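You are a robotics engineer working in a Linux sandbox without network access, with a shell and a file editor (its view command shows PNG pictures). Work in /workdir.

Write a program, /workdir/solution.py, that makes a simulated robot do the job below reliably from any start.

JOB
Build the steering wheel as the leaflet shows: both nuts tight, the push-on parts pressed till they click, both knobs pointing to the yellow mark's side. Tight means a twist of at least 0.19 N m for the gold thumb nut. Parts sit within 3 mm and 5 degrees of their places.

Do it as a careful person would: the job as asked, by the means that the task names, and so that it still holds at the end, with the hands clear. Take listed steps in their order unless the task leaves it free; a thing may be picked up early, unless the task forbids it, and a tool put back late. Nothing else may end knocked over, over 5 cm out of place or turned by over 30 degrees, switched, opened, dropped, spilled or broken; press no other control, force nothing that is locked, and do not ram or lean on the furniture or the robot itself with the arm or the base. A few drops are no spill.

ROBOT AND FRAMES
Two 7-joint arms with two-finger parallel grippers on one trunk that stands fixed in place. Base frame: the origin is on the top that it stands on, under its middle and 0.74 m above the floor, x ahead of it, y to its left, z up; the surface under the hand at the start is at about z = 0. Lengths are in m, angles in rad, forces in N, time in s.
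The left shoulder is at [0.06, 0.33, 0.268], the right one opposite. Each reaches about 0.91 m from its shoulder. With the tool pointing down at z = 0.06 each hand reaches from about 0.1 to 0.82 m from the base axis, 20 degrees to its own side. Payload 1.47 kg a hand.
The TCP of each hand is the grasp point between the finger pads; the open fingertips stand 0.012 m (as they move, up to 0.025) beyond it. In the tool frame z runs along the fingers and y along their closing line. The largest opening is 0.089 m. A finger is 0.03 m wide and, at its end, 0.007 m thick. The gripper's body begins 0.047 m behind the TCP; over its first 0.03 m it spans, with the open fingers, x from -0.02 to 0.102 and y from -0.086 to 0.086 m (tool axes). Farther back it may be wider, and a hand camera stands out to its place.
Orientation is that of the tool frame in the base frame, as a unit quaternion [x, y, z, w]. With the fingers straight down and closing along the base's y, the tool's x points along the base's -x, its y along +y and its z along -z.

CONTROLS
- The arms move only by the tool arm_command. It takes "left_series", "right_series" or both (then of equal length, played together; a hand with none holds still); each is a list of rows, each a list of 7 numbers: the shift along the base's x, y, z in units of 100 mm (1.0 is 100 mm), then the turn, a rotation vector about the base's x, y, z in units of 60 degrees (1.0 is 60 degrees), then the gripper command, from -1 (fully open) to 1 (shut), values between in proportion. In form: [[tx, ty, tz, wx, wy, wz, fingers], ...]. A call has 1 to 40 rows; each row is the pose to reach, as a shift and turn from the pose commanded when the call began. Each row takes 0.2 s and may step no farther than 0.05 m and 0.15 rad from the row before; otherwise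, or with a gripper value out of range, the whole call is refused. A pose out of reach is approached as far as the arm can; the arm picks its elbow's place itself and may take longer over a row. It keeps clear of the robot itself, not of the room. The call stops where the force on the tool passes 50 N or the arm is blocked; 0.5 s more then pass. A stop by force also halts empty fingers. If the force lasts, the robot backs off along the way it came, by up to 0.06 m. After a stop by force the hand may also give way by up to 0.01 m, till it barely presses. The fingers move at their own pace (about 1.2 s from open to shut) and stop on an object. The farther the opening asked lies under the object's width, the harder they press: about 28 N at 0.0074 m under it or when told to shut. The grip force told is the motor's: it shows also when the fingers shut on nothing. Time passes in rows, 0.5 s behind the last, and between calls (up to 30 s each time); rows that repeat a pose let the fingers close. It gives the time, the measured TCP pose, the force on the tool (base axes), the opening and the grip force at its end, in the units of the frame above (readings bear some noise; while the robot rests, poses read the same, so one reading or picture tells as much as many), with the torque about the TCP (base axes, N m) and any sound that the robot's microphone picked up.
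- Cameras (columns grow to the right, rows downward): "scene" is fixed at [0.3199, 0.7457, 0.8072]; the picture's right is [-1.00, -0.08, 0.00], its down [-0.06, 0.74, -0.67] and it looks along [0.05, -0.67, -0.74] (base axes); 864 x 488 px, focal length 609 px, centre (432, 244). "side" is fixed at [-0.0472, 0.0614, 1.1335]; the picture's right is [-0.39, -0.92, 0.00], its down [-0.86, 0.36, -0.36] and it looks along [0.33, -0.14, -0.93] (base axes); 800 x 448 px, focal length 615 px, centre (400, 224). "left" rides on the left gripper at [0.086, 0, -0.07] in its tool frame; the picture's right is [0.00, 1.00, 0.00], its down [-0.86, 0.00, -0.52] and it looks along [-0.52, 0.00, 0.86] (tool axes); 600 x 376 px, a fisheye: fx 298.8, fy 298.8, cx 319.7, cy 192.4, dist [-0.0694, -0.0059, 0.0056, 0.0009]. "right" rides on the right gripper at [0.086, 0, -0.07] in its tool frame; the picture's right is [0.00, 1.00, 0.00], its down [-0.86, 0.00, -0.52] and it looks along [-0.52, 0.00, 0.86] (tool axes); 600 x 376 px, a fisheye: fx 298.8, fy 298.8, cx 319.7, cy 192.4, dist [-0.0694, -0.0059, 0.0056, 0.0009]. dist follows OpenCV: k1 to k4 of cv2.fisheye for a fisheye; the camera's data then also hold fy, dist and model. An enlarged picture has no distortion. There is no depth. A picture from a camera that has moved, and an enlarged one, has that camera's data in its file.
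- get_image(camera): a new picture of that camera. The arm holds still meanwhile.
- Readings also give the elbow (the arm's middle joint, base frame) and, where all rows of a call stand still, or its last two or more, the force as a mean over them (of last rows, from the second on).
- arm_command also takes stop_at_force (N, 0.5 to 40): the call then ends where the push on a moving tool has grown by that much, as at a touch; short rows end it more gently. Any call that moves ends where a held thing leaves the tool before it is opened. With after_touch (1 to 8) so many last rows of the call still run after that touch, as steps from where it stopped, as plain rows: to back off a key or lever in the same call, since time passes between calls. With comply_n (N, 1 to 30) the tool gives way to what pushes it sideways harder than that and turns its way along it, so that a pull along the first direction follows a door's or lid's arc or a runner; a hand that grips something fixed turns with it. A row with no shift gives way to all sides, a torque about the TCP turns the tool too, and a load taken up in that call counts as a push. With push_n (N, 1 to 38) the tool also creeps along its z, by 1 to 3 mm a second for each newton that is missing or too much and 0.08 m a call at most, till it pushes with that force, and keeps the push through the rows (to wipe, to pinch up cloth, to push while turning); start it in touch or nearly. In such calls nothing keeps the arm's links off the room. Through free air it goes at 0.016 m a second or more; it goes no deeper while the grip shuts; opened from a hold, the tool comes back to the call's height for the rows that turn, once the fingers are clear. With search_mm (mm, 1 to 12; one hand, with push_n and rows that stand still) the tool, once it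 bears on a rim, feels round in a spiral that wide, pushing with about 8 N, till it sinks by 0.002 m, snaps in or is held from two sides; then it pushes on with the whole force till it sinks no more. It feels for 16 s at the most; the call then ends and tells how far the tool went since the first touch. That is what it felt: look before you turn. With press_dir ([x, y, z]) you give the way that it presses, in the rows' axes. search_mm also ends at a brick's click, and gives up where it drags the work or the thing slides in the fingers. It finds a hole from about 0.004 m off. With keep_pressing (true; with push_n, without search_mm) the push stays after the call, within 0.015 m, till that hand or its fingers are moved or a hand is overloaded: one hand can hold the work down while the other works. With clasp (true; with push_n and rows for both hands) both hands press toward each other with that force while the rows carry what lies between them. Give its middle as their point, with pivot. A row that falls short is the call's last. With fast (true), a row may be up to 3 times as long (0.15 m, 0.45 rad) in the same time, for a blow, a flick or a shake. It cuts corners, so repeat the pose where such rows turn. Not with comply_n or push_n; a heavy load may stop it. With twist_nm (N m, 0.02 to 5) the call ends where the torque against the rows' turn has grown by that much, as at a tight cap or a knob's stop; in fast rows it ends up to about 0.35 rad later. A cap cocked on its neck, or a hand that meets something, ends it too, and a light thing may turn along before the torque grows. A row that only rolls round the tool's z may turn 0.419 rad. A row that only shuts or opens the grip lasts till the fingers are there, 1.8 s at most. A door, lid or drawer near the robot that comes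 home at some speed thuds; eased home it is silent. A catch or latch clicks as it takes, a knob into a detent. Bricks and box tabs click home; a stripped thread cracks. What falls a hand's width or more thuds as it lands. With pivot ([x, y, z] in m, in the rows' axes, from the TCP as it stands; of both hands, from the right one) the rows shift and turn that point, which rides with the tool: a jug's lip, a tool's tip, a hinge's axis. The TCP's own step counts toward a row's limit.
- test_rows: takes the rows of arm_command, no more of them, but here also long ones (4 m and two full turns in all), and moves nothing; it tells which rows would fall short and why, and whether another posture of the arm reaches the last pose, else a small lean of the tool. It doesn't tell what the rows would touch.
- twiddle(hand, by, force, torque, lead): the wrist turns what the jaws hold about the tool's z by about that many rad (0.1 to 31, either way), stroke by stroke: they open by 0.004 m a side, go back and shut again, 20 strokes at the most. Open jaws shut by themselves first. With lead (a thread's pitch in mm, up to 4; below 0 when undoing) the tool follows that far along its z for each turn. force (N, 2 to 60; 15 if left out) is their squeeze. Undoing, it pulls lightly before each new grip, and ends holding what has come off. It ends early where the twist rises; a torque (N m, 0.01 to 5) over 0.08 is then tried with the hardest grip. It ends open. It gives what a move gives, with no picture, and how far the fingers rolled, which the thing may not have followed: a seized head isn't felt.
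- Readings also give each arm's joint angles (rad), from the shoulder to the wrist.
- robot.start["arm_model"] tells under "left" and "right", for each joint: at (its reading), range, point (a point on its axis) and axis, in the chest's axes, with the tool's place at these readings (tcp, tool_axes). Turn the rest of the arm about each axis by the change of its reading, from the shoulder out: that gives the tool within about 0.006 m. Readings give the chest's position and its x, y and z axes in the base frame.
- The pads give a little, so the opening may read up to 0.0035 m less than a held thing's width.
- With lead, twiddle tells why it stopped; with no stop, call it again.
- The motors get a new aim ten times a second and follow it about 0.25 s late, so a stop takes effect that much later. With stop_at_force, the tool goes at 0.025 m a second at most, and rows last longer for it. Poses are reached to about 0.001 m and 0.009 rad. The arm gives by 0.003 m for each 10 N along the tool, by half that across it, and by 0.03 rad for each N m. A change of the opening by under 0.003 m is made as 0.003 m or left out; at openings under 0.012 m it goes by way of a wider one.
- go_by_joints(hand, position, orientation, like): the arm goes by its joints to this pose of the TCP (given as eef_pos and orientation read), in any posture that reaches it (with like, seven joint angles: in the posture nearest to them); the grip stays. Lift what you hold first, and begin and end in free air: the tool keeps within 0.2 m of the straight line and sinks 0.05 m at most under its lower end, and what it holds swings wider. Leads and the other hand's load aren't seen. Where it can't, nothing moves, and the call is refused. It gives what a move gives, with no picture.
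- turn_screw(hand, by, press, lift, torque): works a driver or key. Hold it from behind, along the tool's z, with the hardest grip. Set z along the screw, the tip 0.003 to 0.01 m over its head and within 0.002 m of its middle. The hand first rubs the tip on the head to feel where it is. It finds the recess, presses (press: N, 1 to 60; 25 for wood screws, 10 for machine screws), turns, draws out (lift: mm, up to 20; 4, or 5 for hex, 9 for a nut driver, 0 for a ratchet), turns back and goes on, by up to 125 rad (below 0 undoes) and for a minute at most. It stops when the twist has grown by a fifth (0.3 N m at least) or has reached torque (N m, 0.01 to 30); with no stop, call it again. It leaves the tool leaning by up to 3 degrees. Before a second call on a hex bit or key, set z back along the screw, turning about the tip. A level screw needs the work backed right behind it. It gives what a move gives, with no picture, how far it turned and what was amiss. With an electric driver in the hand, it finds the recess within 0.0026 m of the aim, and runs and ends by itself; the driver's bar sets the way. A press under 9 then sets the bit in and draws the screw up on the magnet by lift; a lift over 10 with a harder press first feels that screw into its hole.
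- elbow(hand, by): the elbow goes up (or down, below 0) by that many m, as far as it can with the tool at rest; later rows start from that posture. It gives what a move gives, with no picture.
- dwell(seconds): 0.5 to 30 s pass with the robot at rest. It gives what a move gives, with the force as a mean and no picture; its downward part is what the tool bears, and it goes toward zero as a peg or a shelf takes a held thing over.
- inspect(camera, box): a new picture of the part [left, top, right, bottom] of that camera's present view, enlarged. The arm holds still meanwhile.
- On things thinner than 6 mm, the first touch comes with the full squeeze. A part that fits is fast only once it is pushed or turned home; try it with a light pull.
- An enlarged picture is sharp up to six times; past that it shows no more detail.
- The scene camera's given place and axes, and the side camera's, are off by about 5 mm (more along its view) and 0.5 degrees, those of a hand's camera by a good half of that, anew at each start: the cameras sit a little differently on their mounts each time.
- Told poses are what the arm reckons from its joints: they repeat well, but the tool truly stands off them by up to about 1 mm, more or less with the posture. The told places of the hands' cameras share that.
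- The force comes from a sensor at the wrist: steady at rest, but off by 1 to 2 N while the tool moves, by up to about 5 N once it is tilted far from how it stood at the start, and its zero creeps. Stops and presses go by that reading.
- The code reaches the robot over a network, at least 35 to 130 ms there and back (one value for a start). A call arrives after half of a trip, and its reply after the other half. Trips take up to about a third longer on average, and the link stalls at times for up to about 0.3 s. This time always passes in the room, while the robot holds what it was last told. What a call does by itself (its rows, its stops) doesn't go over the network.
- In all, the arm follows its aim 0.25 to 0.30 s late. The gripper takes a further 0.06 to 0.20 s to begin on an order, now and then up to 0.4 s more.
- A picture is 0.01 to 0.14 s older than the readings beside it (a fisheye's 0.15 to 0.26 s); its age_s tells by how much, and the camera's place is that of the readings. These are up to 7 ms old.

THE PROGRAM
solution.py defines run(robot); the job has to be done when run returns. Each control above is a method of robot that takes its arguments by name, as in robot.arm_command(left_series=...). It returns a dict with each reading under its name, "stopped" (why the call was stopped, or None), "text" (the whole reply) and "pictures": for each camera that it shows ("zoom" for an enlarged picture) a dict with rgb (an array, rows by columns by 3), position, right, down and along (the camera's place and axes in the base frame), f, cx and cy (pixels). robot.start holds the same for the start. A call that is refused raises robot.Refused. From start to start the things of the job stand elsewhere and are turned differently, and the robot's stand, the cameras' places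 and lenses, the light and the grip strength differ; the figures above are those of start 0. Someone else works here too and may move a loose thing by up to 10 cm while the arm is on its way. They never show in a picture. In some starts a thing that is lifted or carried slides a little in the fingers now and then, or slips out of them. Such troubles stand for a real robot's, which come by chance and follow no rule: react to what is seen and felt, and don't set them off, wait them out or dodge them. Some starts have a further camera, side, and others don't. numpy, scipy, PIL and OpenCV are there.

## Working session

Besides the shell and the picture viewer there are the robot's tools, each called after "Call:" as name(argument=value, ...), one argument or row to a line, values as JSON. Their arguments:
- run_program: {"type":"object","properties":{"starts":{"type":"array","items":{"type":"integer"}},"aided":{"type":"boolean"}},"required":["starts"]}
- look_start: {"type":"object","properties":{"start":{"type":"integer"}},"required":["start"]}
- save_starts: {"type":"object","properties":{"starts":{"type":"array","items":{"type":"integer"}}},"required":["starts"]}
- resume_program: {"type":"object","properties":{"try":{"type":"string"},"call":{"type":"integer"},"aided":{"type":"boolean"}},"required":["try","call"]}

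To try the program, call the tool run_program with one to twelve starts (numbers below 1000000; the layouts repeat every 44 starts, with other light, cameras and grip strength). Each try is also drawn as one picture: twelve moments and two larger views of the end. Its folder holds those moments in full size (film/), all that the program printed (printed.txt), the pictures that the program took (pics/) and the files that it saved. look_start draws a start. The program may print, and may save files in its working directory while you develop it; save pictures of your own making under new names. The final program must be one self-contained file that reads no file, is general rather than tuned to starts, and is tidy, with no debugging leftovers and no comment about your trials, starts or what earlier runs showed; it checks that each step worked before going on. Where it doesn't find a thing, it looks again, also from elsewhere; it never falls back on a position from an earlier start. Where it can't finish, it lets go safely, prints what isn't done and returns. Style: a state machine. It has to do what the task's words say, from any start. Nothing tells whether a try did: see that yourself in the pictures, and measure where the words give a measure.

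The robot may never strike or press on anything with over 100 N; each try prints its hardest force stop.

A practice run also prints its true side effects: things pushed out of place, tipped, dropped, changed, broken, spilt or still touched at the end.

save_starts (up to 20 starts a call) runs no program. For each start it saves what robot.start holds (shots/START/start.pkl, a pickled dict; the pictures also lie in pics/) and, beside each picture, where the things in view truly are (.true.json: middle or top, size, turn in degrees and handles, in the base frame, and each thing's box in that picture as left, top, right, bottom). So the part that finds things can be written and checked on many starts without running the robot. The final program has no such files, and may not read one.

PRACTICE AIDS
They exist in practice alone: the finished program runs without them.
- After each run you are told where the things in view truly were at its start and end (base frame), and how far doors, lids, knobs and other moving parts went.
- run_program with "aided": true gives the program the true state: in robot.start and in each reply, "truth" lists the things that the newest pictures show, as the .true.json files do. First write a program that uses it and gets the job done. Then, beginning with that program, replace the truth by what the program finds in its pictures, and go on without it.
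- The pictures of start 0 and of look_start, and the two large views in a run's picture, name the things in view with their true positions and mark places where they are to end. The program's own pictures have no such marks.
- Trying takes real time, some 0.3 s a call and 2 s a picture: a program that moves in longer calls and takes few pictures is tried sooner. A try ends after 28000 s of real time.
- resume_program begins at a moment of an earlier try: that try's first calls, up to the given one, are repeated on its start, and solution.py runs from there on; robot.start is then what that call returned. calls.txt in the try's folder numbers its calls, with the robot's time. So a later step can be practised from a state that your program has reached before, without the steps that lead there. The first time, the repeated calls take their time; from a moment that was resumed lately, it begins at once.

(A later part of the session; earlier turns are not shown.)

```bash
cd /workdir && cat src/40_finding.py
```

```text
# ---------------------------------------------------------------- finding things

CELL = 2.5 * MM
FLOOR = np.stack([*np.meshgrid(np.arange(-0.15, 0.95, CELL), np.arange(-0.9, 0.9, CELL), indexing='ij')], -1)
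FIRMLY_HELD = np.array([1.2 * MM, 0.5 * MM, 1 * MM, 0.2 * DEG, 0.3 * DEG, 4 * DEG])     # doubts along the tool's axes
LOOSELY_HELD = FIRMLY_HELD * (2, 1, 2, 2, 12, 1)
TINT_WEIGHTS = np.array([0.3, 1, 1], np.float32)


def doubts(level, height, tilt, turn):
    """A spread for fit, from mm and degrees."""
    return np.array([level * MM, level * MM, height * MM, tilt * DEG, tilt * DEG, turn * DEG])


def tints(rgb):
    red, green, blue = np.moveaxis(logs(rgb), -1, 0)
    return np.stack([(red + green + blue) / 3, red - green, blue - green], -1)


def blur(cells, width):
    """A Gaussian blur over a plan of the table; a wide one is done on a coarser grid."""
    cells, shrink = cells.astype(np.float32), max(int(width / CELL / 3), 1)
    small = cv2.resize(cells, None, fx=1 / shrink, fy=1 / shrink, interpolation=cv2.INTER_AREA)
    return cv2.resize(cv2.GaussianBlur(small, (0, 0), width / CELL / shrink), cells.shape[1::-1])


class Plan:
    """A wide picture laid flat at a height: where it shows bare table, and how the rest differs from that."""

    def __init__(self, view, height=6 * MM, covered=()):
        self.view, self.points = view, np.dstack([FLOOR, np.full(FLOOR.shape[:2], height)])
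        self.pixels = view.project(self.points)
        sight = self.points - view.eye
        self.seen = view.shows(self.pixels) & (norm(sight[..., :2]) < -1.3 * sight[..., 2])
        self.seen &= sample(view.silhouette(covered, 1 * MM), self.pixels) == 0
        tint = tints(sample(view.rgb, self.pixels))
        smooth = blur(tint, 3 * MM)
        if view.table_hue is None:
            central = self.seen & (abs(FLOOR - (0.3, 0)) < (0.22, 0.55)).all(-1)
        else:
            central = self.seen & (norm(smooth[..., 1:] - view.table_hue) < 0.15)
        if central.sum() < 500:
            raise Blocked
        typical, shading = np.median(smooth[central], 0), np.zeros(2)
        for tolerance in (0.12, 0.08, 0.07, 0.06):
            darker = np.clip(smooth[..., :1] - typical[0], -1, 0.2)
            self.bare = self.seen & (norm(smooth[..., 1:] - typical[1:] - darker * shading) < tolerance)
            values = smooth[self.bare & central]
            typical, spread = np.median(values, 0), np.cov(values.T)
            shading = spread[0, 1:] / spread[0, 0]
        self.table_hue = typical[1:]
        self.bare = cv2.morphologyEx(self.bare.astype(np.uint8), cv2.MORPH_OPEN, np.ones((5, 5))) > 0
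        self.nearness = blur(self.bare, 50 * MM)
        self.tint = tint - blur(tint * self.bare[..., None], 50 * MM) / (self.nearness[..., None] + 1e-4)

    def leads(self, tint, blob, span, known=(), count=3):
        """The middles of the patches most like a thing of this tint and size, with their scores."""
        usable = self.seen & ~self.bare & (self.nearness > 0.1)
        usable &= sample(self.view.silhouette(known, 3 * MM), self.pixels) == 0
        key, shade = np.float32(tint) * TINT_WEIGHTS, blur(self.tint, min(0.25 * blob, 6 * MM))[usable] * TINT_WEIGHTS
        along = shade @ key / (key @ key)
        across = norm(shade - along[:, None] * key) / norm(key)
        like = np.zeros(usable.shape)
        like[usable] = np.clip(np.minimum(along, 2.5 - along).clip(None, 1) - across, 0, 1)
        score = (blur(like, 0.6 * blob) - blur(like, 1.8 * blob))[usable]
        points, like, found = self.points[usable], like[usable] + 1e-6, []
        while len(found) < count and score.max(initial=0) > 0.08:
            peak = middle = points[score.argmax()]
            for _ in range(4):
                near = norm(points - middle) < span
                middle = like[near] @ points[near] / like[near].sum()
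            found.append((score.max(), middle))
            score[(norm(points - middle) < span + blob / 2) | (norm(points - peak) < blob)] = 0
        return found


def hue_fits(view, kind, body):
    """Whether the picture has the kind's colour where the body lies."""
    inside = (view.silhouette([body]) > view.silhouette(()))
    if not inside.any():
        return False
    hue, wanted = np.median(tints(view.rgb[inside])[:, 1:], 0) - view.table_hue, np.array(kind.tint[1:])
    strength = np.clip(hue @ wanted / (wanted @ wanted), 0.45, 1.6)
    return norm(hue - strength * wanted) < max(0.2, 0.1 + 0.22 * strength * norm(wanted))


def settle(view, body, reach, turn, others, spread):
    """The best match of a body that lies within reach and within a turn of where it is believed to lie."""
    step = max(body.model.span / 16, 1.5 * MM, 1.5 / view.scale(body.middle), reach / 14)
    count = int(turn * body.model.span / step / 1.3)
    body = scan(view, body, reach, step, np.linspace(-turn, turn, 2 * count + 1) if count else [0], others)
    flips = (0, HALF) if turn >= HALF else (0,)
    return strongest(fit(view, body.moved(turn=Z * flip), spread, 1.3 * step, others) for flip in flips)


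def pinpoint(view, body, others):
    """The same for a body that is nearly where it is believed to be. Edges that run side by side offer false matches,
    so the best one is tried against its neighbours."""
    spread = doubts(4, 1, 0.2, 2)
    best = strongest([fit(view, body, spread, 2.5 * MM, others), settle(view, body, 6 * MM, 3 * DEG, others, spread)])
    for step in (3 * MM, 1.5 * MM):
        best = strongest([best, *[fit(view, best.body.moved(side * step), spread, 0.85 * step, others) for side in (X, -X, Y, -Y)]])
    return best


def locate(view, body, reach, turn, others):
    """The same for a body that rests at a known height, which tells its distance better than its apparent size."""
    match = settle(view, body, reach, turn, others, doubts(8, 2, 0.1, 8))
    sight = match.body.middle - view.eye
    return replace(match, body=match.body.moved(sight * (body.middle - match.body.middle)[2] / sight[2]))


def in_fingers(view, held, axes):
    """The best match of a held body, which may have slid along the fingers or tilted between them."""
    slid = foremost(fit(view, held.moved(axes @ (across, 0, along) * MM), FIRMLY_HELD, 2 * MM, axes=axes)
                    for along in (0, 3, 6, 9, 12) for across in (0, -2.5, 2.5))
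    tilted = foremost(fit(view, slid.body.moved(turn=axes[:, 1] * tilt * DEG), LOOSELY_HELD, 3 * MM, axes=axes)
                      for tilt in (0, -5, 5, -11, 11))
    return tilted if tilted.support > slid.support + 0.15 else slid


def end_face(view, body, height):
    """Points on an end of a cap or knob, in its own frame, and their tints in the picture."""
    grid = np.mgrid[-7:7.1:0.2, -7:7.1:0.2].reshape(2, -1).T * MM
    grid = grid[norm(grid) < 7 * MM]
    points = apply(body.pose, np.c_[grid, np.full(len(grid), height)])
    return grid, tints(sample(view.rgb, view.project(points)[None])[0])


def pointing(view, knob):
    """The knob turned as the long axis of the stripe on its top shows; as it is, if no stripe is seen."""
    grid, shades = end_face(view, knob, knob.model.high[2])
    difference = norm(shades[:, 1:] - np.median(shades[:, 1:], 0))
    stripe = np.clip(difference / np.percentile(difference, 96) * 3 - 1, 0, 1)
    spreads, axes = np.linalg.eigh(np.cov(grid.T, aweights=stripe))
    if spreads[1] < 4 * spreads[0]:
        return knob
    return knob.moved(turn=knob.pose[:3, 2] * (heading(axes[:, 1] * np.sign(stripe @ grid @ axes[:, 1])) - np.pi / 2))


def right_way_round(view, kind, match):
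    """The outline of a cap or knob hardly tells its ends apart, but only its foot has a dark bore."""
    body = match.body
    sight = unit(apply(inverse(body.pose), view.eye) - body.model.middle)
    if kind.pinch.closing is not None or kind.fastening != 'press' or abs(sight[2]) < 0.35:
        return match
    grid, shades = end_face(view, body, body.model.high[2] * (sight[2] > 0))
    bored = np.percentile(shades[norm(grid) < 4.5 * MM, 0], 20) < np.median(shades[norm(grid) > 5.5 * MM, 0]) - 0.22
    body = body.moved(turn=body.pose[:3, 0] * HALF * (bored == (sight[2] > 0)))
    return replace(match, body=pointing(view, body) if kind.pointer and body.tilt < 40 * DEG else body)


def turned_like(kind, body, other):
    """The body turned about its own axis, as far as that makes no difference, to stand most like the other."""
    turning = body.pose[:3, :3].T @ other.pose[:3, :3]
    turn = np.arctan2(turning[1, 0] - turning[0, 1], turning[0, 0] + turning[1, 1])
    if kind.period and not (kind.pointer and body.tilt > 40 * DEG):
        turn = round(turn / kind.period) * kind.period
    return body.moved(turn=body.pose[:3, 2] * turn)


def has_heading(kind, body):
    """Whether a turn about the upright changes how the part looks."""
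    return kind.period > 0 or abs(body.pose[2, 2]) < 0.9


def leans(body):
    """Whether the body lies neither flat nor on a side."""
    return 0.1 < abs(body.pose[2, 2]) < 0.99


def rests(view, kind, place, reach, others):
    """The best matches of the kind near the place, one for each way it can rest there."""
    bodies = [Body(kind.model, kind.model.resting(rot(rest), place)) for rest in kind.rests]
    return [locate(view, body, reach, HALF * has_heading(kind, body), others) for body in bodies]


def landed(view, match, supports):
    """A small part shifted along the line of sight, as far as its apparent size allows, to where it comes to bear on
    something. The match is void if the part stays in the air, or sinks into the table."""
    body = match.body
    supports = [other for other in supports if other.distance(body.middle) < body.model.span + 0.03]
    skin = apply(body.pose, body.model.skin)
    shifts = np.outer(np.linspace(-0.03, 0.03, 25), body.middle - view.eye)
    gaps = np.array([min([(skin + shift)[:, 2].min(), *[other.distance(skin + shift).min() for other in supports]])
                     for shift in shifts])
    if gaps.min() > 0.4 * body.model.span or (skin + shifts[0])[:, 2].min() < -3 * MM:
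        return Match(body)
    first = (gaps < -0.5 * MM).argmax()
    return replace(match, body=body.moved(shifts[first - 1])) if first and body.model.span < 0.05 else match


def mistaken(view, body, known):
    """Whether the body only stands in for a known thing, or a feature of one, that has its colour and about its size."""
    look, span = body.model.solids[0].look, body.model.span
    alike = [apply(other.pose, solid.centre) for other in known for solid in other.model.solids
             if solid.look == look and 0.4 < norm(solid.half) / span < 2]
    sight = unit(body.middle - view.eye)
    return any(norm(np.cross(point - view.eye, sight)) < 0.6 * span for point in alike)


def askew(view, matches, supports):
    """The best match, near those given, of a body that may lie tilted and at a height that isn't known."""
    tilts = [np.zeros(3), *[rot(Z * bearing) @ X * 20 * DEG for bearing in np.arange(0, FULL, 60 * DEG)]]
    reach = 2 * MM + 0.12 * matches[0].body.model.span
    level = foremost(fit(view, match.body, doubts(6, 12, 0.1, 10), reach) for match in matches)
    tilted = strongest(fit(view, match.body.moved(turn=tilt), doubts(6, 12, 15, 10), reach) for match in matches for tilt in tilts)
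    return landed(view, tilted if tilted.support > level.support + 0.12 else level, supports)


def recognise(view, kind, place, reach, others, believed=None):
    """The best match of the kind near the place. Where it isn't plainly flat on the table, it may lie on other things."""
    raised = place[2] > 3 * MM
    hiders = [] if raised else others
    matches = [locate(view, believed, reach, 12 * DEG * has_heading(kind, believed), hiders)] if believed else []
    matches += rests(view, kind, place, reach, hiders)
    flat = foremost(matches)
    other = flat if flat.support > 0.75 and not raised else askew(view, matches, others)
    return right_way_round(view, kind, other if raised or other.support > flat.support + 0.2 else flat)
```

```bash
cd /workdir && cat src/10_geometry.py src/20_models.py src/25_parts.py src/28_kinds.py
```

```text
"""Builds the steering wheel of the leaflet with two arms, their hand cameras and their sense of touch.

The job is a state machine (class Job). For each part, in the leaflet's order, it finds the part, plans a grasp,
picks it, carries it over its place, lines it up by sight, sets it in by touch, fastens it and checks the result.
Lengths are in m and angles in rad; the tables of shapes are in mm. A pose is a 4 x 4 matrix in the base frame.
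"""
import collections
import copy
import enum
import functools
import itertools
from dataclasses import dataclass, field, replace

import cv2
import numpy as np
from scipy.spatial.transform import Rotation

MM = 0.001
DEG = np.pi / 180
X, Y, Z = np.eye(3)
DOWN = np.diag([-1.0, 1.0, -1.0])


# ---------------------------------------------------------------- geometry

def rot(vector):
    return cv2.Rodrigues(np.array(vector, float))[0]


def rotvec(matrix):
    return Rotation.from_matrix(matrix).as_rotvec()


def make_pose(place=(0, 0, 0), axes=np.eye(3)):
    pose = np.eye(4)
    pose[:3, :3], pose[:3, 3] = axes, place
    return pose


def moved(pose, shift=(0, 0, 0), turn=(0, 0, 0), pivot=None):
    """The pose turned about the pivot, or else its own origin, and shifted; both go by the base axes."""
    turning, pivot = rot(turn), pose[:3, 3] if pivot is None else pivot
    return make_pose(pivot + turning @ (pose[:3, 3] - pivot) + shift, turning @ pose[:3, :3])


def at_height(pose, z):
    return moved(pose, Z * (z - pose[2, 3]))


def apply(pose, points):
    return np.asarray(points, float) @ pose[:3, :3].T + pose[:3, 3]


def inverse(pose):
    return make_pose(-pose[:3, 3] @ pose[:3, :3], pose[:3, :3].T)


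def between(first, last, share):
    return moved(first, share * (last - first)[:3, 3], share * rotvec(last[:3, :3] @ first[:3, :3].T))


def tool_axes(yaw, lean=0.0):
    """The tool pointing down, leaning about its closing line (above 0 the camera rises), then turned by yaw."""
    return rot(Z * yaw) @ rot(Y * lean) @ DOWN


def tool_angles(pose):
    yaw = np.arctan2(-pose[0, 1], pose[1, 1])
    along = rot(Z * -yaw) @ pose[:3, 2]
    return yaw, np.arctan2(-along[0], -along[2])


def heading(vector):
    return np.arctan2(vector[1], vector[0])


def wrap(angle, period=2 * np.pi):
    return (angle + period / 2) % period - period / 2


def norm(vectors):
    return np.linalg.norm(vectors, axis=-1)


def unit(vector):
    return vector / norm(vector)


def apart(first, second):
    """The level distance between two poses."""
    return norm((first - second)[:2, 3])


def angle_between(first, last):
    return norm(rotvec(last[:3, :3] @ first[:3, :3].T))


# ---------------------------------------------------------------- shapes

AMPLE = 12 * MM


class Solid:
    """A convex piece of a model, given by its corners in mm. With a look, its outline is sought in pictures;
    with a facing it is a flat mark, seen from above (1) or from below (-1) only."""

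    def __init__(self, look, corners, radius=0.0, facing=0, weight=1.0):
        self.look, self.facing, self.weight, self.radius = look, facing, weight, radius * MM
        self.corners = np.unique(np.round(corners, 3), axis=0) * MM
        low, high = self.corners.min(0), self.corners.max(0)
        self.centre, self.half = (low + high) / 2, (high - low) / 2


def ring(x, y, length, width, z, radius):
    arc = np.linspace(0, np.pi / 2, 9 if radius > 3 else 4)
    quarter = np.c_[length / 2 + radius * (np.cos(arc) - 1), width / 2 + radius * (np.sin(arc) - 1)]
    flat = np.vstack([quarter * signs for signs in itertools.product((1, -1), repeat=2)]) + (x, y)
    return np.c_[flat, np.full(len(flat), z)]


def block(look, x, y, length, width, foot, top, radius=0.0, bevel=0.0, **more):
    rings = [ring(x, y, length, width, foot, radius), ring(x, y, length, width, top - bevel, radius),
             ring(x, y, length - 2 * bevel, width - 2 * bevel, top, max(radius - bevel, 0))]
    return Solid(look, np.vstack(rings), radius, **more)


def drum(look, x, y, radius, foot, top, **more):
    return block(look, x, y, 2 * radius, 2 * radius, foot, top, radius, **more)


def mark(look, x, y, length, width, z, radius=0.0, facing=1, **more):
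    return block(look, x, y, length, width, z, z, radius, facing=facing, **more)


def spot(look, x, y, radius, z, **more):
    return mark(look, x, y, 2 * radius, 2 * radius, z, radius, **more)


class Model:
    def __init__(self, *solids):
        self.bulk = [solid for solid in solids if not solid.facing]
        self.solids = self.bulk + [solid for solid in solids if solid.facing]
        self.centres = np.array([solid.centre for solid in self.bulk])
        self.halves = np.array([solid.half for solid in self.bulk])
        self.radii = np.array([solid.radius for solid in self.bulk])
        self.corners = np.vstack([solid.corners for solid in solids])
        self.low, self.high = self.corners.min(0), self.corners.max(0)
        self.middle = (self.low + self.high) / 2
        self.span = norm(self.corners - self.middle).max()

    def skin(self):
        """Points all over the solids' surfaces."""
        points = []
        for solid in self.bulk:
            counts = np.clip(np.ceil(solid.half / (3.5 * MM)), 1, 6).astype(int) + 1
            grid = np.array(list(itertools.product(*[np.linspace(-1, 1, count) for count in counts])))
            grid = grid[abs(grid).max(1) == 1] * solid.half
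            core = np.clip(grid[:, :2], solid.radius - solid.half[:2], solid.half[:2] - solid.radius)
            rim = grid[:, :2] - core
            grid[:, :2] = core + rim * np.minimum(1, solid.radius / (norm(rim)[:, None] + 1e-9))
            points.append(grid + solid.centre)
        return np.unique(np.vstack(points), axis=0)

    def resting(self, axes, place):
        """The pose with these axes, the middle over the place and the lowest corner at its height."""
        pose = make_pose(place - axes @ self.middle, axes)
        return moved(pose, Z * (place[2] - apply(pose, self.corners)[:, 2].min()))


def corner_distance(u, v):
    """The signed distance from the quarter plane where both are below 0."""
    return np.sqrt(np.maximum(u, 0) ** 2 + np.maximum(v, 0) ** 2) + np.minimum(np.maximum(u, v), 0)


@dataclass(frozen=True, eq=False)
class Body:
    """A model at a pose."""
    model: Model
    pose: np.ndarray

    @property
    def middle(self):
        return apply(self.pose, self.model.middle)

    @property
    def tilt(self):
        return np.arccos(np.clip(self.pose[2, 2], -1, 1))

    @property
    def footing(self):
        """The point under its middle, level with its lowest corner."""
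        return np.array([*self.middle[:2], apply(self.pose, self.model.corners)[:, 2].min()])

    @property
    def raised(self):
        """Whether it lies on something else than the table."""
        return self.footing[2] > 3 * MM

    def at(self, pose):
        return replace(self, pose=pose)

    def moved(self, shift=(0, 0, 0), turn=(0, 0, 0)):
        return self.at(moved(self.pose, shift, turn, self.middle))

    def distance(self, points, chosen=slice(None)):
        """The signed distance from each point to the nearest of the chosen solids."""
        centres, halves, radii = self.model.centres[chosen], self.model.halves[chosen], self.model.radii[chosen]
        local = (points - self.pose[:3, 3]) @ self.pose[:3, :3]
        x, y, z = (abs(local[..., axis, None] - centres[:, axis]) - halves[:, axis] for axis in range(3))
        return corner_distance(corner_distance(x + radii, y + radii) - radii, z).min(-1)

    def clearance(self, balls):
        """The least room between the solids and balls (rows of x, y, z, radius), if any come near."""
        model, margin = self.model, balls[:, 3].max() + AMPLE
        local = (self.pose[:3, :3].T @ (balls[:, :3] - self.pose[:3, 3]).T)
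        low, high = model.centres - model.halves - margin, model.centres + model.halves + margin
        chosen = ((low < local.max(1)) & (high > local.min(1))).all(1)
        if not chosen.any():
            return AMPLE
        near = ((local > low[chosen].min(0)[:, None]) & (local < high[chosen].max(0)[:, None])).all(0)
        return np.min(self.distance(balls[near, :3], chosen) - balls[near, 3], initial=AMPLE)

    def cuts(self, eye, points):
        """For each point and solid, whether the line of sight passes through the solid's box."""
        local = inverse(self.pose)
        start = apply(local, eye)
        rays = (apply(local, points) - start)[:, None] + 1e-12
        halves = self.model.halves - 0.4 * MM - 0.1 * np.outer(self.model.radii, (1, 1, 0))
        middle, half = (self.model.centres - start) / rays, halves / abs(rays)
        enter, leave = (middle - half).max(-1), (middle + half).min(-1)
        return (enter < leave) & (enter < 1) & (enter > 0)


# The wheel's own frame: x to the right, y toward the yellow mark, z up from the table. Parts stand on z = 0.
PLATE_EDGE = [(0, 74.1), (60, 74), (90, 73.4), (110.4, 71.8), (117.5, 70.7), (122.8, 68.9), (127.2, 65.4), (130, 60.6),
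              (132.5, 49.4), (134.7, 22), (134.9, 0), (134.4, -25), (132.8, -45), (130.3, -59), (127.7, -64.2),
              (123.4, -67.4), (112.2, -69.1), (102, -68.8)]
STUDS = [(-66, -40), (66, -40)]
PINS = [(x, y) for x in (-118, 118) for y in (-35, 35)]
STEMS = [(-35, -33), (35, -33), (-58, 36), (-58, 0), (58, 36), (58, 0)]
CHIPS = [(-54, 14, 12, 8), (54, 20, 6, 14), (52, -8, 10, 5), (-28, -28, 10, 6), (0, -30, 14, 14), (30, -32, 8, 12)]
LAMPS = ['green', 'green', 'yellow', 'red', 'yellow', 'green', 'green']
BORED = dict(facing=-1, weight=2)

WHEEL = Model(
    Solid('carbon', [(side * x, y, z) for x, y in PLATE_EDGE for side in (-1, 1) for z in (43, 46)], 12),
    block(None, 0, -66, 196, 10, 40, 48), block(None, 0, 0, 250, 120, 0, 42),
    mark('yellow', 0, 65, 20, 12, 46.2, weight=4),
    mark('light', 0, 0, 162, 112, 66, 4, weight=0.3), mark('dark', 0, 0, 156, 106, 66, 1, weight=0.3),
    *[block(None, x, 0, 3, 112, 46, 66) for x in (-79.5, 79.5)],
    *[block(None, 0, y, 162, 3, 46, 66) for y in (-54.5, 54.5)],
    *[drum('yellow', x, y, 5.5, 48, 50, weight=2) for x in (-66, 66) for y in (-40, 40)],
    *[drum(None, x, y, 3, 50, 75) for x, y in STUDS], *[drum(None, x, y, 3, 46, 52.9) for x, y in PINS],
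    *[spot('light', x, y, 3, 53, weight=2) for x, y in PINS])
BOARD = Model(
    block('green', 0, 0, 150, 100, 0, 2, 2),
    block('plain', 0, 4, 35.8, 11.8, 2, 12, bevel=0.4, weight=2), block('plain', 0, 44, 19.7, 4.8, 2, 10, bevel=0.4, weight=2),
    *[block('plain', *chip, 2, 3.5, weight=1.5) for chip in CHIPS],
    *[spot('any', x, y, 3.6, 0, **BORED) for x, y in STUDS])
FACE = Model(
    block('any', 0, 0, 162, 112, 0, 3, 5), drum('dark', 0, -33, 13, 3, 15, bevel=1),
    *[drum('dark', x, y, 10.5, 3, 5) for x, y in STEMS],
    *[drum('light', x, y, 4, 5, 11, bevel=1, weight=0.5) for x, y in STEMS],
    *[mark('any', 0, y, length, width, z, facing=facing, weight=0.5)
      for y, length, width in ((12, 60, 44), (44, 58, 13)) for z, facing in ((3, 1), (0, -1))])
DISPLAY = Model(
    block('dark', 0, 0, 58, 42, 0, 20, 1, 0.6), mark('light', 0, 0, 52.3, 34.2, 20.1),
    mark('dark', 0, 11.6, 47, 5.6, 20.1), mark('dark', 0, -3.7, 10.2, 20.7, 20.1))
BAR = Model(
    block('grey', 0, 0, 56, 11, 0, 20, 1.5, 0.5), mark('dark', 0, 0, 20.6, 5.6, 0, facing=-1),
    *[spot(colour, 7.5 * (k - 3), 0, 2.5, 20.3) for k, colour in enumerate(LAMPS)])
NUT = Model(
    drum('yellow', 0, 0, 12, 4.5, 15, bevel=1.3), drum('yellow', 0, 0, 7.5, 0, 4.5),
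    spot('dark', 0, 0, 4, 14.5), spot('dark', 0, 0, 3.35, 0.3, **BORED))
GRIP = Model(
    Solid('red', np.vstack([ring(0, 0, width, length, z, 0.44 * width) for z, width, length in
                            ((0, 26.9, 114.8), (6, 29, 117.2), (12, 28.6, 116.4), (17, 27.6, 113.8), (20, 22.1, 108))]), 12),
    *[spot('dark', 0, y, 3.3, 0, **BORED) for y in (-35, 35)])
LEAFLET = Model(mark('paper', 0, 162, 420, 324, 0), block(None, 0, 162, 426, 332, -170, 0))
LEAFLET_SLOPE = 55 * DEG
STAND = Model(
    *[drum(None, 68, y, 66, 0, 330) for y in (-330, 330)], *[drum(None, 72, y, 72, 34, 105) for y in (-330, 330)],
    *[block(None, 0, y, 70, 60, 0, 90) for y in (-330, 330)],
    drum(None, 0, 0, 52, 0, 85), block(None, -30, 0, 206, 66, 80, 115), block(None, -130, 0, 200, 70, 110, 900))


def cap_model(colour):
    return Model(drum(colour, 0, 0, 9.5, 0, 13, bevel=1.4))


def knob_model(colour):
    return Model(drum(colour, 0, 0, 10.3, 0, 18, bevel=2.2), mark(f'on {colour}', 0, 4.25, 2.4, 8.5, 18.1, weight=2))


def fingertip(gap):
    """How far the fingertips stand beyond the TCP at this opening."""
    return np.interp(gap / MM, [0, 15, 30, 40, 55, 70, 80, 88.8], [23.8, 24.4, 24.4, 23.9, 21.5, 18.2, 15.1, 11.6]) * MM


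def hand_model(gap):
    """The gripper in its tool frame. Only the fingers have a look."""
    return opened_hand(round(gap / MM / 2, 1))


@functools.lru_cache(maxsize=None)
def opened_hand(inner):
    tip = fingertip(2 * inner * MM) / MM
    elbow = 57 + 0.68 * inner
    solids = [block(None, 3, 0, 52, 104, -85, -45), block(None, 0, 0, 76, 104, -190, -85, 30),
              block(None, 73, 0, 74, 28, -125, -62), block(None, -46, 0, 26, 90, -122, -78)]
    for side in (-1, 1):
        solids += [block('dark', 0, side * (inner + 3.5), 29.6, 7, tip - 37, tip - 0.3),
                   block('dark', 0, side * (inner + 10.5), 15, 7, tip - 45, tip - 8.7),
                   block(None, 0, side * (inner + 11), 30, 16, tip - 52, tip - 37.5),
                   block(None, 0, side * (inner + 21), 30, 32, -80, tip - 54),
                   block(None, 0, side * (inner + 37 + elbow) / 2, 22, elbow - inner - 37, -80, tip - 61),
                   block(None, 0, side * (inner + 25), 14, 16, tip - 54, tip - 45)]
    return Model(*solids)


# ---------------------------------------------------------------- the parts and the leaflet's steps

@dataclass(frozen=True)
class Pinch:
    """The feature that the fingers take, in mm and in the part's own frame."""
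    middle: tuple
    width: float
    patch: tuple                # how far its faces reach from the middle: along the pads, and upward
    tips: tuple                 # heights for the fingertips while the part is set in, the best first
    closing: float = None       # the heading of the closing line; None on a round part
    ledge: float = 0.0          # the fingers stay this far above the part's foot


@dataclass(frozen=True, eq=False)
class Kind:
    name: str
    model: Model
    tint: tuple                 # brightness, red and blue against the table, as logarithms
    blob: float                 # about half its breadth in mm
    rests: tuple                # the turns from upright that it can lie in
    period: float               # the turn after which it fits its seat again; 0 for any
    pinch: Pinch
    seats: tuple                # its places on the wheel in mm
    foot: float                 # the height of its foot in mm when it is home,
    rim: float                  # and when it stands on its seat's rim instead
    fastening: str
    pointer: bool = False       # whether it is round, and only a stripe tells how it is turned


UPRIGHT = (np.zeros(3),)
ROUND_RESTS = (*UPRIGHT, X * np.pi / 2, X * np.pi)
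BOX_RESTS = (*ROUND_RESTS, X * -np.pi / 2)
FULL, HALF = 2 * np.pi, np.pi


def cap_kind(colour, tint, seat):
    return Kind(f'{colour} cap', cap_model(colour), tint, 10, ROUND_RESTS, 0,
                Pinch((0, 0, 6), 19, (0, 5.5), (3.5, 5.5)), (seat,), 71, 77, 'press')


def knob_kind(colour, tint, seat):
    return Kind(f'{colour} knob', knob_model(colour), tint, 11, ROUND_RESTS, FULL,
                Pinch((0, 0, 8), 20, (0, 7.5), (4.5, 7)), (seat,), 71, 77, 'press', pointer=True)


KINDS = [
    Kind('circuit board', BOARD, (-0.71, -0.39, -0.37), 50, UPRIGHT, FULL,
         Pinch((0, 4, 7), 11.9, (17, 4.5), (3.5,), np.pi / 2, 2), ((0, 0),), 50, 75, 'lay'),
    Kind('light bar', BAR, (-0.19, 0.18, 0.04), 12, BOX_RESTS, HALF,
         Pinch((0, 0, 10), 56, (5, 9.5), (7, 10, 13.5), 0), ((0, 44),), 52, 60, 'press'),
    Kind('display', DISPLAY, (-0.5, 0.12, -0.05), 24, (*BOX_RESTS, Y * np.pi / 2, Y * -np.pi / 2), FULL,
         Pinch((0, 0, 10), 58, (20, 9.5), (7, 10, 12.5), 0), ((0, 12),), 52, 62, 'press'),
    Kind('face plate', FACE, (-0.1, 0.14, 0.01), 56, UPRIGHT, FULL,
         Pinch((0, -33, 9), 26, (0, 5.5), (4.5, 7.5), np.pi / 2, 3), ((0, 0),), 66, 75, 'lay'),
    Kind('thumb nut', NUT, (-0.3, 0.38, -0.73), 12, ROUND_RESTS, 0,
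         Pinch((0, 0, 9.5), 23.2, (0, 4.5), (7.5,)), tuple(STUDS), 69, 75, 'screw'),
    knob_kind('orange', (-0.22, 0.66, -0.5), (-35, -33)),
    knob_kind('purple', (-0.27, 0.46, 0.54), (35, -33)),
    cap_kind('red', (-0.55, 1.19, -0.04), (-58, 36)),
    cap_kind('yellow', (0.0, 0.33, -0.95), (-58, 0)),
    cap_kind('green', (-0.48, -0.32, -0.42), (58, 36)),
    cap_kind('blue', (-0.4, -0.18, 0.49), (58, 0)),
    Kind('hand grip', GRIP, (-0.79, 1.18, -0.03), 18, (*UPRIGHT, Y * np.pi / 2, Y * np.pi), HALF,
         Pinch((0, 0, 9), 28.5, (45, 7), (4, 7), 0), ((-118, 0), (118, 0)), 46, 54, 'press'),
]
BOARD_KIND, FACE_KIND = KINDS[0], KINDS[3]
```

```bash
cd /workdir && cat src/30_vision.py src/50_arm.py
```

```text
# ---------------------------------------------------------------- vision

# How the inside of an outline differs from its surroundings, as weights on the logarithms of red, green and blue.
LOOKS = {
    'light': (1, 1, 1), 'dark': (-1, -1, -1), 'any': (0, 0, 0), 'grey': (7, -7, 0), 'paper': (6, -4, 0),
    'carbon': (2, -4, -1), 'red': (3, -1.5, -1.5), 'orange': (3, -1, -2), 'yellow': (2, 1, -3),
    'green': (-2.5, 5, -2.5), 'plain': (2.5, -5, 2.5), 'blue': (-3, -1, 4), 'purple': (1, -4, 3),
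    'on orange': (-3, 1, 2), 'on purple': (-1, 4, -3),
}


def logs(rgb):
    return np.log(np.maximum(rgb, 0) + 12)


def sample(image, pixels):
    flat = pixels.reshape(-1, pixels.shape[-2], 2).astype(np.float32)
    values = cv2.remap(image, flat, None, cv2.INTER_LINEAR, borderMode=cv2.BORDER_REPLICATE)
    return values.reshape(pixels.shape[:-1] + image.shape[2:])


class View:
    """A picture with its camera. Blockers are bodies known to stand in the line of sight."""

    def __init__(self, picture, shift=0.0, blockers=(), table_hue=None):
        u, _, v = np.linalg.svd(np.array([picture['right'], picture['down'], picture['along']], float))
        self.axes, self.eye = u @ v, np.array(picture['position'], float) + shift
        self.focal = np.array([picture['f'], picture.get('fy', picture['f'])])
        self.middle = np.array([picture['cx'], picture['cy']]) - 0.5
        self.bend = picture['dist'] if picture.get('model') == 'fisheye' else None
        self.rgb = cv2.GaussianBlur(np.asarray(picture['rgb'], np.float32), (0, 0), 0.8)
        self.size = np.array(self.rgb.shape[1::-1])
        self.blockers, self.table_hue = list(blockers), table_hue
        self.soft = {}

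    def carried(self, motion):
        """The same camera after a rigid motion, to foresee what it would show."""
        other = copy.copy(self)
        other.eye, other.axes = apply(motion, self.eye), self.axes @ motion[:3, :3].T
        other.blockers = [body.at(motion @ body.pose) for body in self.blockers]
        return other

    def softened(self, width):
        if width not in self.soft:
            self.soft[width] = logs(cv2.GaussianBlur(self.rgb, (0, 0), width / 3))
        return self.soft[width]

    def project(self, points):
        local = (points - self.eye) @ self.axes.T
        if self.bend is None:
            return self.middle + self.focal * local[..., :2] / np.maximum(local[..., 2:], 1e-3)
        off_axis = np.hypot(local[..., :1], local[..., 1:2]) + 1e-9
        angle = np.arctan2(off_axis, local[..., 2:])
        bent = angle * np.polyval([*self.bend[::-1], 1], np.minimum(angle, 1.3) ** 2)
        return self.middle + self.focal * local[..., :2] * bent / off_axis

    def shows(self, pixels, border=4):
        inside = ((pixels > border) & (pixels < self.size - border - 1)).all(-1)
        return inside if self.bend is None else inside & (norm((pixels - self.middle) / self.focal) < 0.96)

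    def scale(self, point):
        """Pixels per metre at the point."""
        reach = point - self.eye
        return self.focal[0] / max(norm(reach) if self.bend is not None else reach @ self.axes[2], 0.02)

    def silhouette(self, bodies, margin=0.0):
        """A mask of the pixels that the blockers and the given bodies cover, widened by the margin."""
        mask = np.zeros(self.size[::-1], np.uint8)
        for body in [*self.blockers, *bodies]:
            for solid in body.model.solids:
                corners = apply(body.pose, solid.corners)
                if ((corners - self.eye) @ self.axes[2]).min() > 0.01 and (solid.look or body in self.blockers):
                    halfway = (corners[:, None] + corners[::max(len(corners) // 8, 1)]).reshape(-1, 3) / 2
                    hull = cv2.convexHull(np.int32(self.project(np.vstack([corners, halfway]))))
                    cv2.fillConvexPoly(mask, hull, 1)
                    cv2.polylines(mask, [hull], True, 1, int(2 * margin * self.scale(corners[0])) + 2)
        return mask

    def hidden(self, points, bodies=()):
        """Which of the points lie behind or inside a blocker or one of the given bodies."""
        covered = np.zeros(len(points), bool)
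        for body in [*self.blockers, *bodies]:
            covered |= body.cuts(self.eye, points).any(1)
        return covered


@dataclass
class Edges:
    points: np.ndarray
    normals: np.ndarray
    looks: np.ndarray
    weights: np.ndarray
    share: float


def outline(view, body, others=(), spacing=5.0, most=120):
    """Points on the outlines of the body's solids that the view should show, with their outward normals in it."""
    eye = apply(inverse(body.pose), view.eye)
    scale = view.scale(body.middle)
    rows = [np.zeros((0, 11))]
    for index, solid in enumerate(body.model.solids):
        sight = eye - solid.centre
        if solid.look is None or (solid.facing and solid.facing * sight[2] < 0.2 * norm(sight)):
            continue
        corners = apply(body.pose, solid.corners)
        pixels = view.project(corners)
        start = cv2.convexHull(pixels.astype(np.float32), returnPoints=False)[:, 0]
        end = np.roll(start, -1)
        lengths = norm(pixels[end] - pixels[start]) + 1e-6
        run = np.cumsum(lengths)
        count = int(np.clip(run[-1] / spacing, 8, most))
        along = (np.arange(count) + 0.5) * run[-1] / count
        side = np.searchsorted(run, along)
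        share = 1 - (run[side] - along) / lengths[side]
        direction = corners[end[side]] - corners[start[side]]
        extra = [*LOOKS[solid.look], solid.weight * run[-1] / count / scale, index]
        rows.append(np.hstack([corners[start[side]] + share[:, None] * direction, direction, np.tile(extra, (count, 1))]))
    rows = np.vstack(rows)
    points, pixels = rows[:, :3], view.project(rows[:, :3])
    tangents = view.project(points + 1e-3 * rows[:, 3:6]) - pixels
    normals = tangents[:, ::-1] * (1, -1) / (norm(tangents)[:, None] + 1e-12)
    free = ~(body.cuts(view.eye, points) & (rows[:, 10:] != np.arange(len(body.model.bulk)))).any(1)
    seen = free & view.shows(pixels) & ~view.hidden(points, others)
    share = rows[seen, 9].sum() / max(rows[free, 9].sum(), 1e-9)
    return Edges(points[seen], normals[seen], rows[seen, 6:9], rows[seen, 9], share)


def contrast(drop, looks):
    """How well a step in the logarithms of the colour, from outside to inside, is of the expected kind."""
    return np.where(looks.any(-1), (drop * looks).sum(-1), 2 * norm(drop) - 0.1)


def scan(view, body, reach, step, yaws, others=()):
    """The best pose of the body on a level grid of shifts and turns, with its score."""
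    offsets = np.arange(-round(reach / step), round(reach / step) + 1) * step
    shifts = np.array([(x, y, 0) for x in offsets for y in offsets if np.hypot(x, y) <= reach + step / 2])
    width = max(0.8 * step * view.scale(body.middle), 1.5)
    image = view.softened(round(width))
    best = (-np.inf, body.pose)
    for yaw in yaws:
        turned = body.moved(turn=Z * yaw)
        edges = outline(view, turned, others, max(2 * width, 4), 40)
        if len(edges.points) < 5:
            continue
        pixels = view.project(edges.points + shifts[:, None])
        drop = sample(image, pixels - width * edges.normals) - sample(image, pixels + width * edges.normals)
        scores = (np.tanh(contrast(drop, edges.looks)) * view.shows(pixels)) @ edges.weights
        if scores.max() > best[0]:
            best = (scores.max(), moved(turned.pose, shifts[scores.argmax()]))
    return body.at(best[1])


def trace(view, edges, reach):
    """For each outline point the offset in pixels of the likeliest edge along its normal, and that edge's contrast."""
    steps = np.arange(-np.ceil(reach) - 2.5, np.ceil(reach) + 2.6, 0.5)
    colours = sample(view.rgb, view.project(edges.points)[:, None] + steps[:, None] * edges.normals[:, None])
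    levels = logs(colours)
    kind = contrast(levels[:, :-8] - levels[:, 8:], edges.looks[:, None])[:, 1:-1]
    sharp = norm(colours[:, 2:-6] - colours[:, 6:-2])
    before, here, after = sharp[:, :-2], sharp[:, 1:-1], sharp[:, 2:]
    steps = steps[5:-5]
    merit = np.tanh(np.maximum(kind, 0) / 1.5) * ((here >= before) & (here > after)) * np.exp(-(steps / reach) ** 2 / 2)
    pick = np.arange(len(merit)), merit.argmax(1)
    fraction = (before - after)[pick] / np.minimum(2 * (before - 2 * here + after)[pick], -1e-6)
    return steps[pick[1]] + 0.5 * np.clip(fraction, -0.5, 0.5), np.where(merit[pick] > 0, kind[pick], 0)


@dataclass
class Match:
    """A body laid over a picture: the share of its outline in sight, and how much of that the picture bears out."""
    body: 'Body'
    share: float = 0.0
    support: float = 0.0
    evidence: float = 0.0

    def holds(self, support=0.6, share=0.4):
        return self.support >= support and self.share >= share


def strongest(matches):
    return max(matches, key=lambda match: match.evidence)


def foremost(matches):
    """The best of the matches; a later one has to be clearly better to take the place of an earlier one."""
    return functools.reduce(lambda old, new: new if new.evidence > old.evidence + 0.1 * abs(old.evidence) else old, matches)


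def fit(view, body, spread, reach, others=(), axes=np.eye(3)):
    """Draws the body's outline onto the picture's edges. Spread: the doubt in its shift and turn along these axes."""
    doubt, change = np.maximum(spread, 1e-6), np.zeros(6)
    scale = view.scale(body.middle)
    finest = max(0.7 * MM * scale, 1.6)
    for radius in np.geomspace(max(reach * scale, finest), finest, 5).tolist() + [finest]:
        edges = outline(view, body, others)
        if len(edges.points) < 8:
            return Match(body)
        offsets, strengths = trace(view, edges, radius)
        pixels, levers = view.project(edges.points), edges.points - body.middle
        slopes = np.stack([((view.project(edges.points + 1e-4 * axis) - pixels) * edges.normals).sum(1) / 1e-4
                           for axis in np.eye(3)], 1)
        slopes = np.hstack([slopes @ axes, np.cross(levers, slopes) @ axes])
        trust = np.clip(strengths - 0.2, 0, 1) * edges.weights / (3 * MM) / (radius / 3) ** 2
        update = np.zeros(6)
        for softness in (1.0, 0.6, 0.35, 0.35):
            weights = trust / (1 + ((offsets - slopes @ update) / (softness * radius)) ** 2) ** 2
            update = np.linalg.solve(slopes.T * weights @ slopes + np.diag(doubt ** -2),
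                                     slopes.T @ (weights * offsets) - change / doubt ** 2)
        change += update
        body = body.moved(axes @ update[:3], axes @ update[3:])
    borne = np.clip(strengths / 0.3 - 0.7, 0, 1) * np.clip(2 - 2.5 * abs(offsets - slopes @ update) / finest, 0, 1)
    return Match(body, edges.share, borne @ edges.weights / edges.weights.sum(), (2 * borne - 1) @ edges.weights)


# ---------------------------------------------------------------- the arms

WIDEST = 0.0888
ROW_TURN = 0.14
BRISK, CAREFUL, GENTLE, CREEP = 0.045, 0.03, 0.012, 0.002


class Dropped(Exception):
    """The held part has left the fingers."""


class Blocked(Exception):
    """A move met something, fell short or has no free way."""


class Chain:
    """An arm's kinematics. Postures are sought with the elbow up, in the upright plane through the shoulder."""

    def __init__(self, start, side, tool):
        model, chest = start['arm_model'][side], np.array(start['chest axes'])
        self.zero, self.limits, self.tool = np.array(model['at']), np.array(model['range']), tool
        self.axes = np.array([unit(axis) for axis in np.array(model['axis']) @ chest])
        self.points = np.array(model['point']) @ chest + start['chest position']
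        self.shoulder = self.points[0]

    def frames(self, joints):
        """The tool's pose, and each joint's axis and a point on it."""
        turning, shift, axes, points = np.eye(3), np.zeros(3), [], []
        for axis, point, angle in zip(self.axes, self.points, joints - self.zero):
            axes.append(turning @ axis)
            points.append(turning @ point + shift)
            turning = turning @ rot(axis * angle)
            shift = points[-1] - turning @ point
        return make_pose(shift, turning) @ self.tool, np.array(axes), np.array(points)

    def solve(self, pose, seed=None):
        """The joint angles for a pose, near the seed if there is one; None where they don't keep within the limits."""
        wrist = pose[:3, 3] - 0.25 * pose[:3, 2] - self.shoulder
        if norm(wrist) > 0.75:
            return None
        roll = wrap(tool_angles(pose)[0] - heading(wrist) - np.pi) * np.sign(self.axes[6, 2])
        joints = np.array([heading(wrist) * np.sign(self.axes[0, 2]), 0, 0, 2, 0, 1.2, roll] if seed is None else seed)
        free = [0, 1, 3, 4, 5, 6]
        for _ in range(25):
            tool, axes, points = self.frames(joints)
            error = np.concatenate([(pose - tool)[:3, 3], 0.3 * cv2.Rodrigues(pose[:3, :3] @ tool[:3, :3].T)[0][:, 0]])
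            if norm(error) < 1e-4:
                joints[6] = wrap(joints[6])
                return joints if self.leeway(joints) > 0 else None
            slopes = np.hstack([np.cross(axes, tool[:3, 3] - points), 0.3 * axes])[free].T
            step = np.linalg.solve(slopes.T @ slopes + 1e-4 * np.eye(6), slopes.T @ error)
            joints[free] += step * min(1, 0.6 / abs(step).max())
        return None

    def leeway(self, joints):
        """How far the joints are from their limits and from the stretched arm, less a margin."""
        room = np.minimum(joints - self.limits[:, 0], self.limits[:, 1] - joints) - (0.2, 0.1, 0, 0.02, 0.2, 0.1, 0.1)
        return min(room.min(), joints[3] - 0.72)

    def balls(self, joints, whole=False):
        """Balls round the wrist and the forearm; if whole, round the upper arm and the hand too."""
        tool, axes, points = self.frames(joints)
        wrist, flange, back = points[4], points[6], -tool[:3, 2]
        forearm = axes[4] * np.sign(axes[4] @ (points[3] - wrist))
        balls = [(*(wrist + forearm * run), 0.055) for run in np.arange(0, 0.35, 0.055)]
        balls += [(*(flange + back * run), 0.048) for run in (0.03, 0.07, 0.11)]
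        if whole:
            balls += [(*point, 0.065) for point in np.linspace(points[1], points[3], 5)]
            balls += [(*apply(tool, point), 0.075) for point in ((0, 0.02, -0.04), (0, -0.02, -0.04), (0.05, 0, -0.1))]
        return np.array(balls)


class Arm:
    """One arm with its gripper and camera. Both arms share the robot's latest readings."""

    def __init__(self, robot, readings, side):
        self.robot, self.readings, self.side = robot, readings, side
        self.aim, self.opening = self.pose, self.gap
        self.chain = Chain(robot.start, side, self.pose)
        self.lens = View(robot.start['pictures'][side], blockers=[self.hand]).carried(inverse(self.pose))
        self.eye_error, self.table_hue, self.load = np.zeros(3), None, None
        self.sounds, self.at_rest = set(), True

    @property
    def pose(self):
        axes = Rotation.from_quat(self.readings[f'{self.side}_orientation']).as_matrix()
        return make_pose(self.readings[f'{self.side}_eef_pos'], axes)

    @property
    def gap(self):
        return self.readings[f'{self.side}_finger_gap']

    @property
    def joints(self):
        return np.array(self.readings[f'{self.side}_joint angles'])

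    @property
    def hand(self):
        return Body(hand_model(self.gap), self.pose)

    @property
    def held(self):
        """The load, which is kept in the tool frame, as it stands in the base frame."""
        return self.load.at(self.pose @ self.load.pose)

    def call(self, control, **arguments):
        reply = getattr(self.robot, control)(**arguments)
        self.readings.update(reply)
        self.sounds.update(word for word in ('snap', 'thud') if word in reply['text'].partition('heard:')[2])
        self.at_rest = control == 'dwell'
        return reply

    def rows(self, poses):
        fingers = np.clip(1 - 2 * self.opening / WIDEST, -1, 1)
        rows = [(*(pose - self.aim)[:3, 3] * 10, *rotvec(pose[:3, :3] @ self.aim[:3, :3].T) / (60 * DEG), fingers)
                for pose in poses]
        return {f'{self.side}_series': np.array(rows).tolist()}

    def reaches(self, poses):
        return 'every row is in reach' in self.robot.test_rows(**self.rows(poses))['text']

    def conclude(self, reply, goal, by_feel=False):
        """Takes stock after a move. Unless it went by feel, it has to have arrived."""
        miss = max(norm((self.pose - goal)[:3, 3]), 0.1 * angle_between(self.pose, goal))
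        self.aim = self.pose if reply['stopped'] or miss > 2 * MM else goal
        if self.load and (self.gap < 6 * MM or 'left the tool' in (reply['stopped'] or '')):
            raise Dropped
        if not by_feel and (reply['stopped'] or miss > 14 * MM):
            raise Blocked

    def command(self, poses, **feel):
        reply = self.call('arm_command', **self.rows(poses), **feel)
        self.conclude(reply, self.pose if 'push_n' in feel else poses[-1], bool(feel))
        return reply

    def follow(self, poses, step=BRISK, **feel):
        """Goes through the poses along straight lines, in rows no longer than step."""
        rows, last = [], self.aim
        for pose in poses:
            count = int(max(norm((pose - last)[:3, 3]) / step, angle_between(last, pose) / ROW_TURN)) + 1
            rows += [between(last, pose, (row + 1) / count) for row in range(count)]
            last = pose
        while True:
            count = len(list(itertools.takewhile(lambda row: angle_between(self.aim, row) < 3, rows[:40])))
            reply, rows = self.command(rows[:count], **feel), rows[count:]
            if not rows or reply['stopped']:
                return reply

    def move(self, pose, step=BRISK):
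        if not np.allclose(pose, self.aim, atol=2e-4):
            self.follow([pose], step)

    def rise(self, height, step=CAREFUL):
        self.move(moved(self.aim, Z * height), step)

    def touch(self, pose, force=3, step=CREEP):
        """Goes toward the pose until it meets something; tells whether it did."""
        return bool(self.follow([pose], step, stop_at_force=force)['stopped'])

    def push(self, force, slant=0.0, **feel):
        """Presses down. The arm yields outward under a load, which a slant toward its shoulder makes up for."""
        outward = unit((self.aim[:3, 3] - self.chain.shoulder) * (1, 1, 0))
        return self.command([self.aim] * 3, push_n=force, press_dir=(-Z - slant * outward).tolist(), **feel)

    def shove(self, height, count=1):
        """A step up or down from a touch or a press, which leaves the arm short of its aim."""
        reply = self.call('arm_command', **self.rows([moved(self.aim, Z * height)] * count))
        self.conclude(reply, self.pose, by_feel=True)

    def withdraw(self, height):
        top = moved(self.pose, Z * height)
        self.shove(0.03)
        self.move(at_height(self.aim, max(top[2, 3], self.aim[2, 3])), CAREFUL)

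    def tug(self):
        """Pulls lightly at what the fingers hold, and tells whether that is fast."""
        low = self.aim
        fast = self.touch(moved(low, Z * 5 * MM), 5)
        if fast:
            self.move(low)
        return fast

    def grip(self, opening):
        if abs(opening - self.opening) > 1 * MM:
            self.opening = opening
            self.command([self.aim])

    def release(self, spare=6 * MM):
        self.load = None
        self.grip(min(self.gap + spare, WIDEST))

    def swing(self, joints):
        """Goes by the joints to this posture."""
        pose = self.chain.frames(joints)[0]
        reply = self.call('go_by_joints', hand=self.side, position=pose[:3, 3].tolist(), like=joints.tolist(),
                          orientation=Rotation.from_matrix(pose[:3, :3]).as_quat().tolist())
        self.conclude(reply, pose)

    def twiddle(self, **arguments):
        self.load = None
        reply = self.call('twiddle', hand=self.side, **arguments)
        self.aim, self.opening = self.pose, self.gap
        return reply

    def view(self, picture):
        return View(picture, self.pose[:3, :3] @ self.eye_error, [self.hand], self.table_hue)

    def come_to_rest(self):
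        """Waits out the age of a picture, so that it shows the present pose."""
        if not self.at_rest:
            self.conclude(self.call('dwell', seconds=0.5), self.aim, by_feel=True)

    def look(self):
        self.come_to_rest()
        return self.view(self.robot.get_image(camera=self.side)['pictures'][self.side])

    def zoom(self, point, radius):
        """An enlarged picture of what lies within the radius round the point."""
        self.come_to_rest()
        lens = self.lens.carried(self.pose)
        half = int(np.clip(radius * lens.scale(point), 50, lens.size.min() // 2))
        middle = np.clip(lens.project(point), half, lens.size - half).astype(int)
        box = [*(middle - half).tolist(), *(middle + half).tolist()]
        return self.view(self.robot.inspect(camera=self.side, box=box)['pictures']['zoom'])

    def calibrate(self):
        """Measures how the camera really sits on its mount, from where it shows the open fingers."""
        self.grip(0.055)
        view = self.zoom(apply(self.pose, Z * 0.008), 0.07)
        view.blockers = []
        hand = Body(hand_model(self.gap + 1 * MM), self.pose)
        match = fit(view, hand, doubts(4, 4, 0.01, 0.01), 5 * MM, axes=self.pose[:3, :3])
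        if match.holds(0.4, 0.2):
            self.eye_error -= apply(inverse(self.pose), match.body.pose[:3, 3])
```

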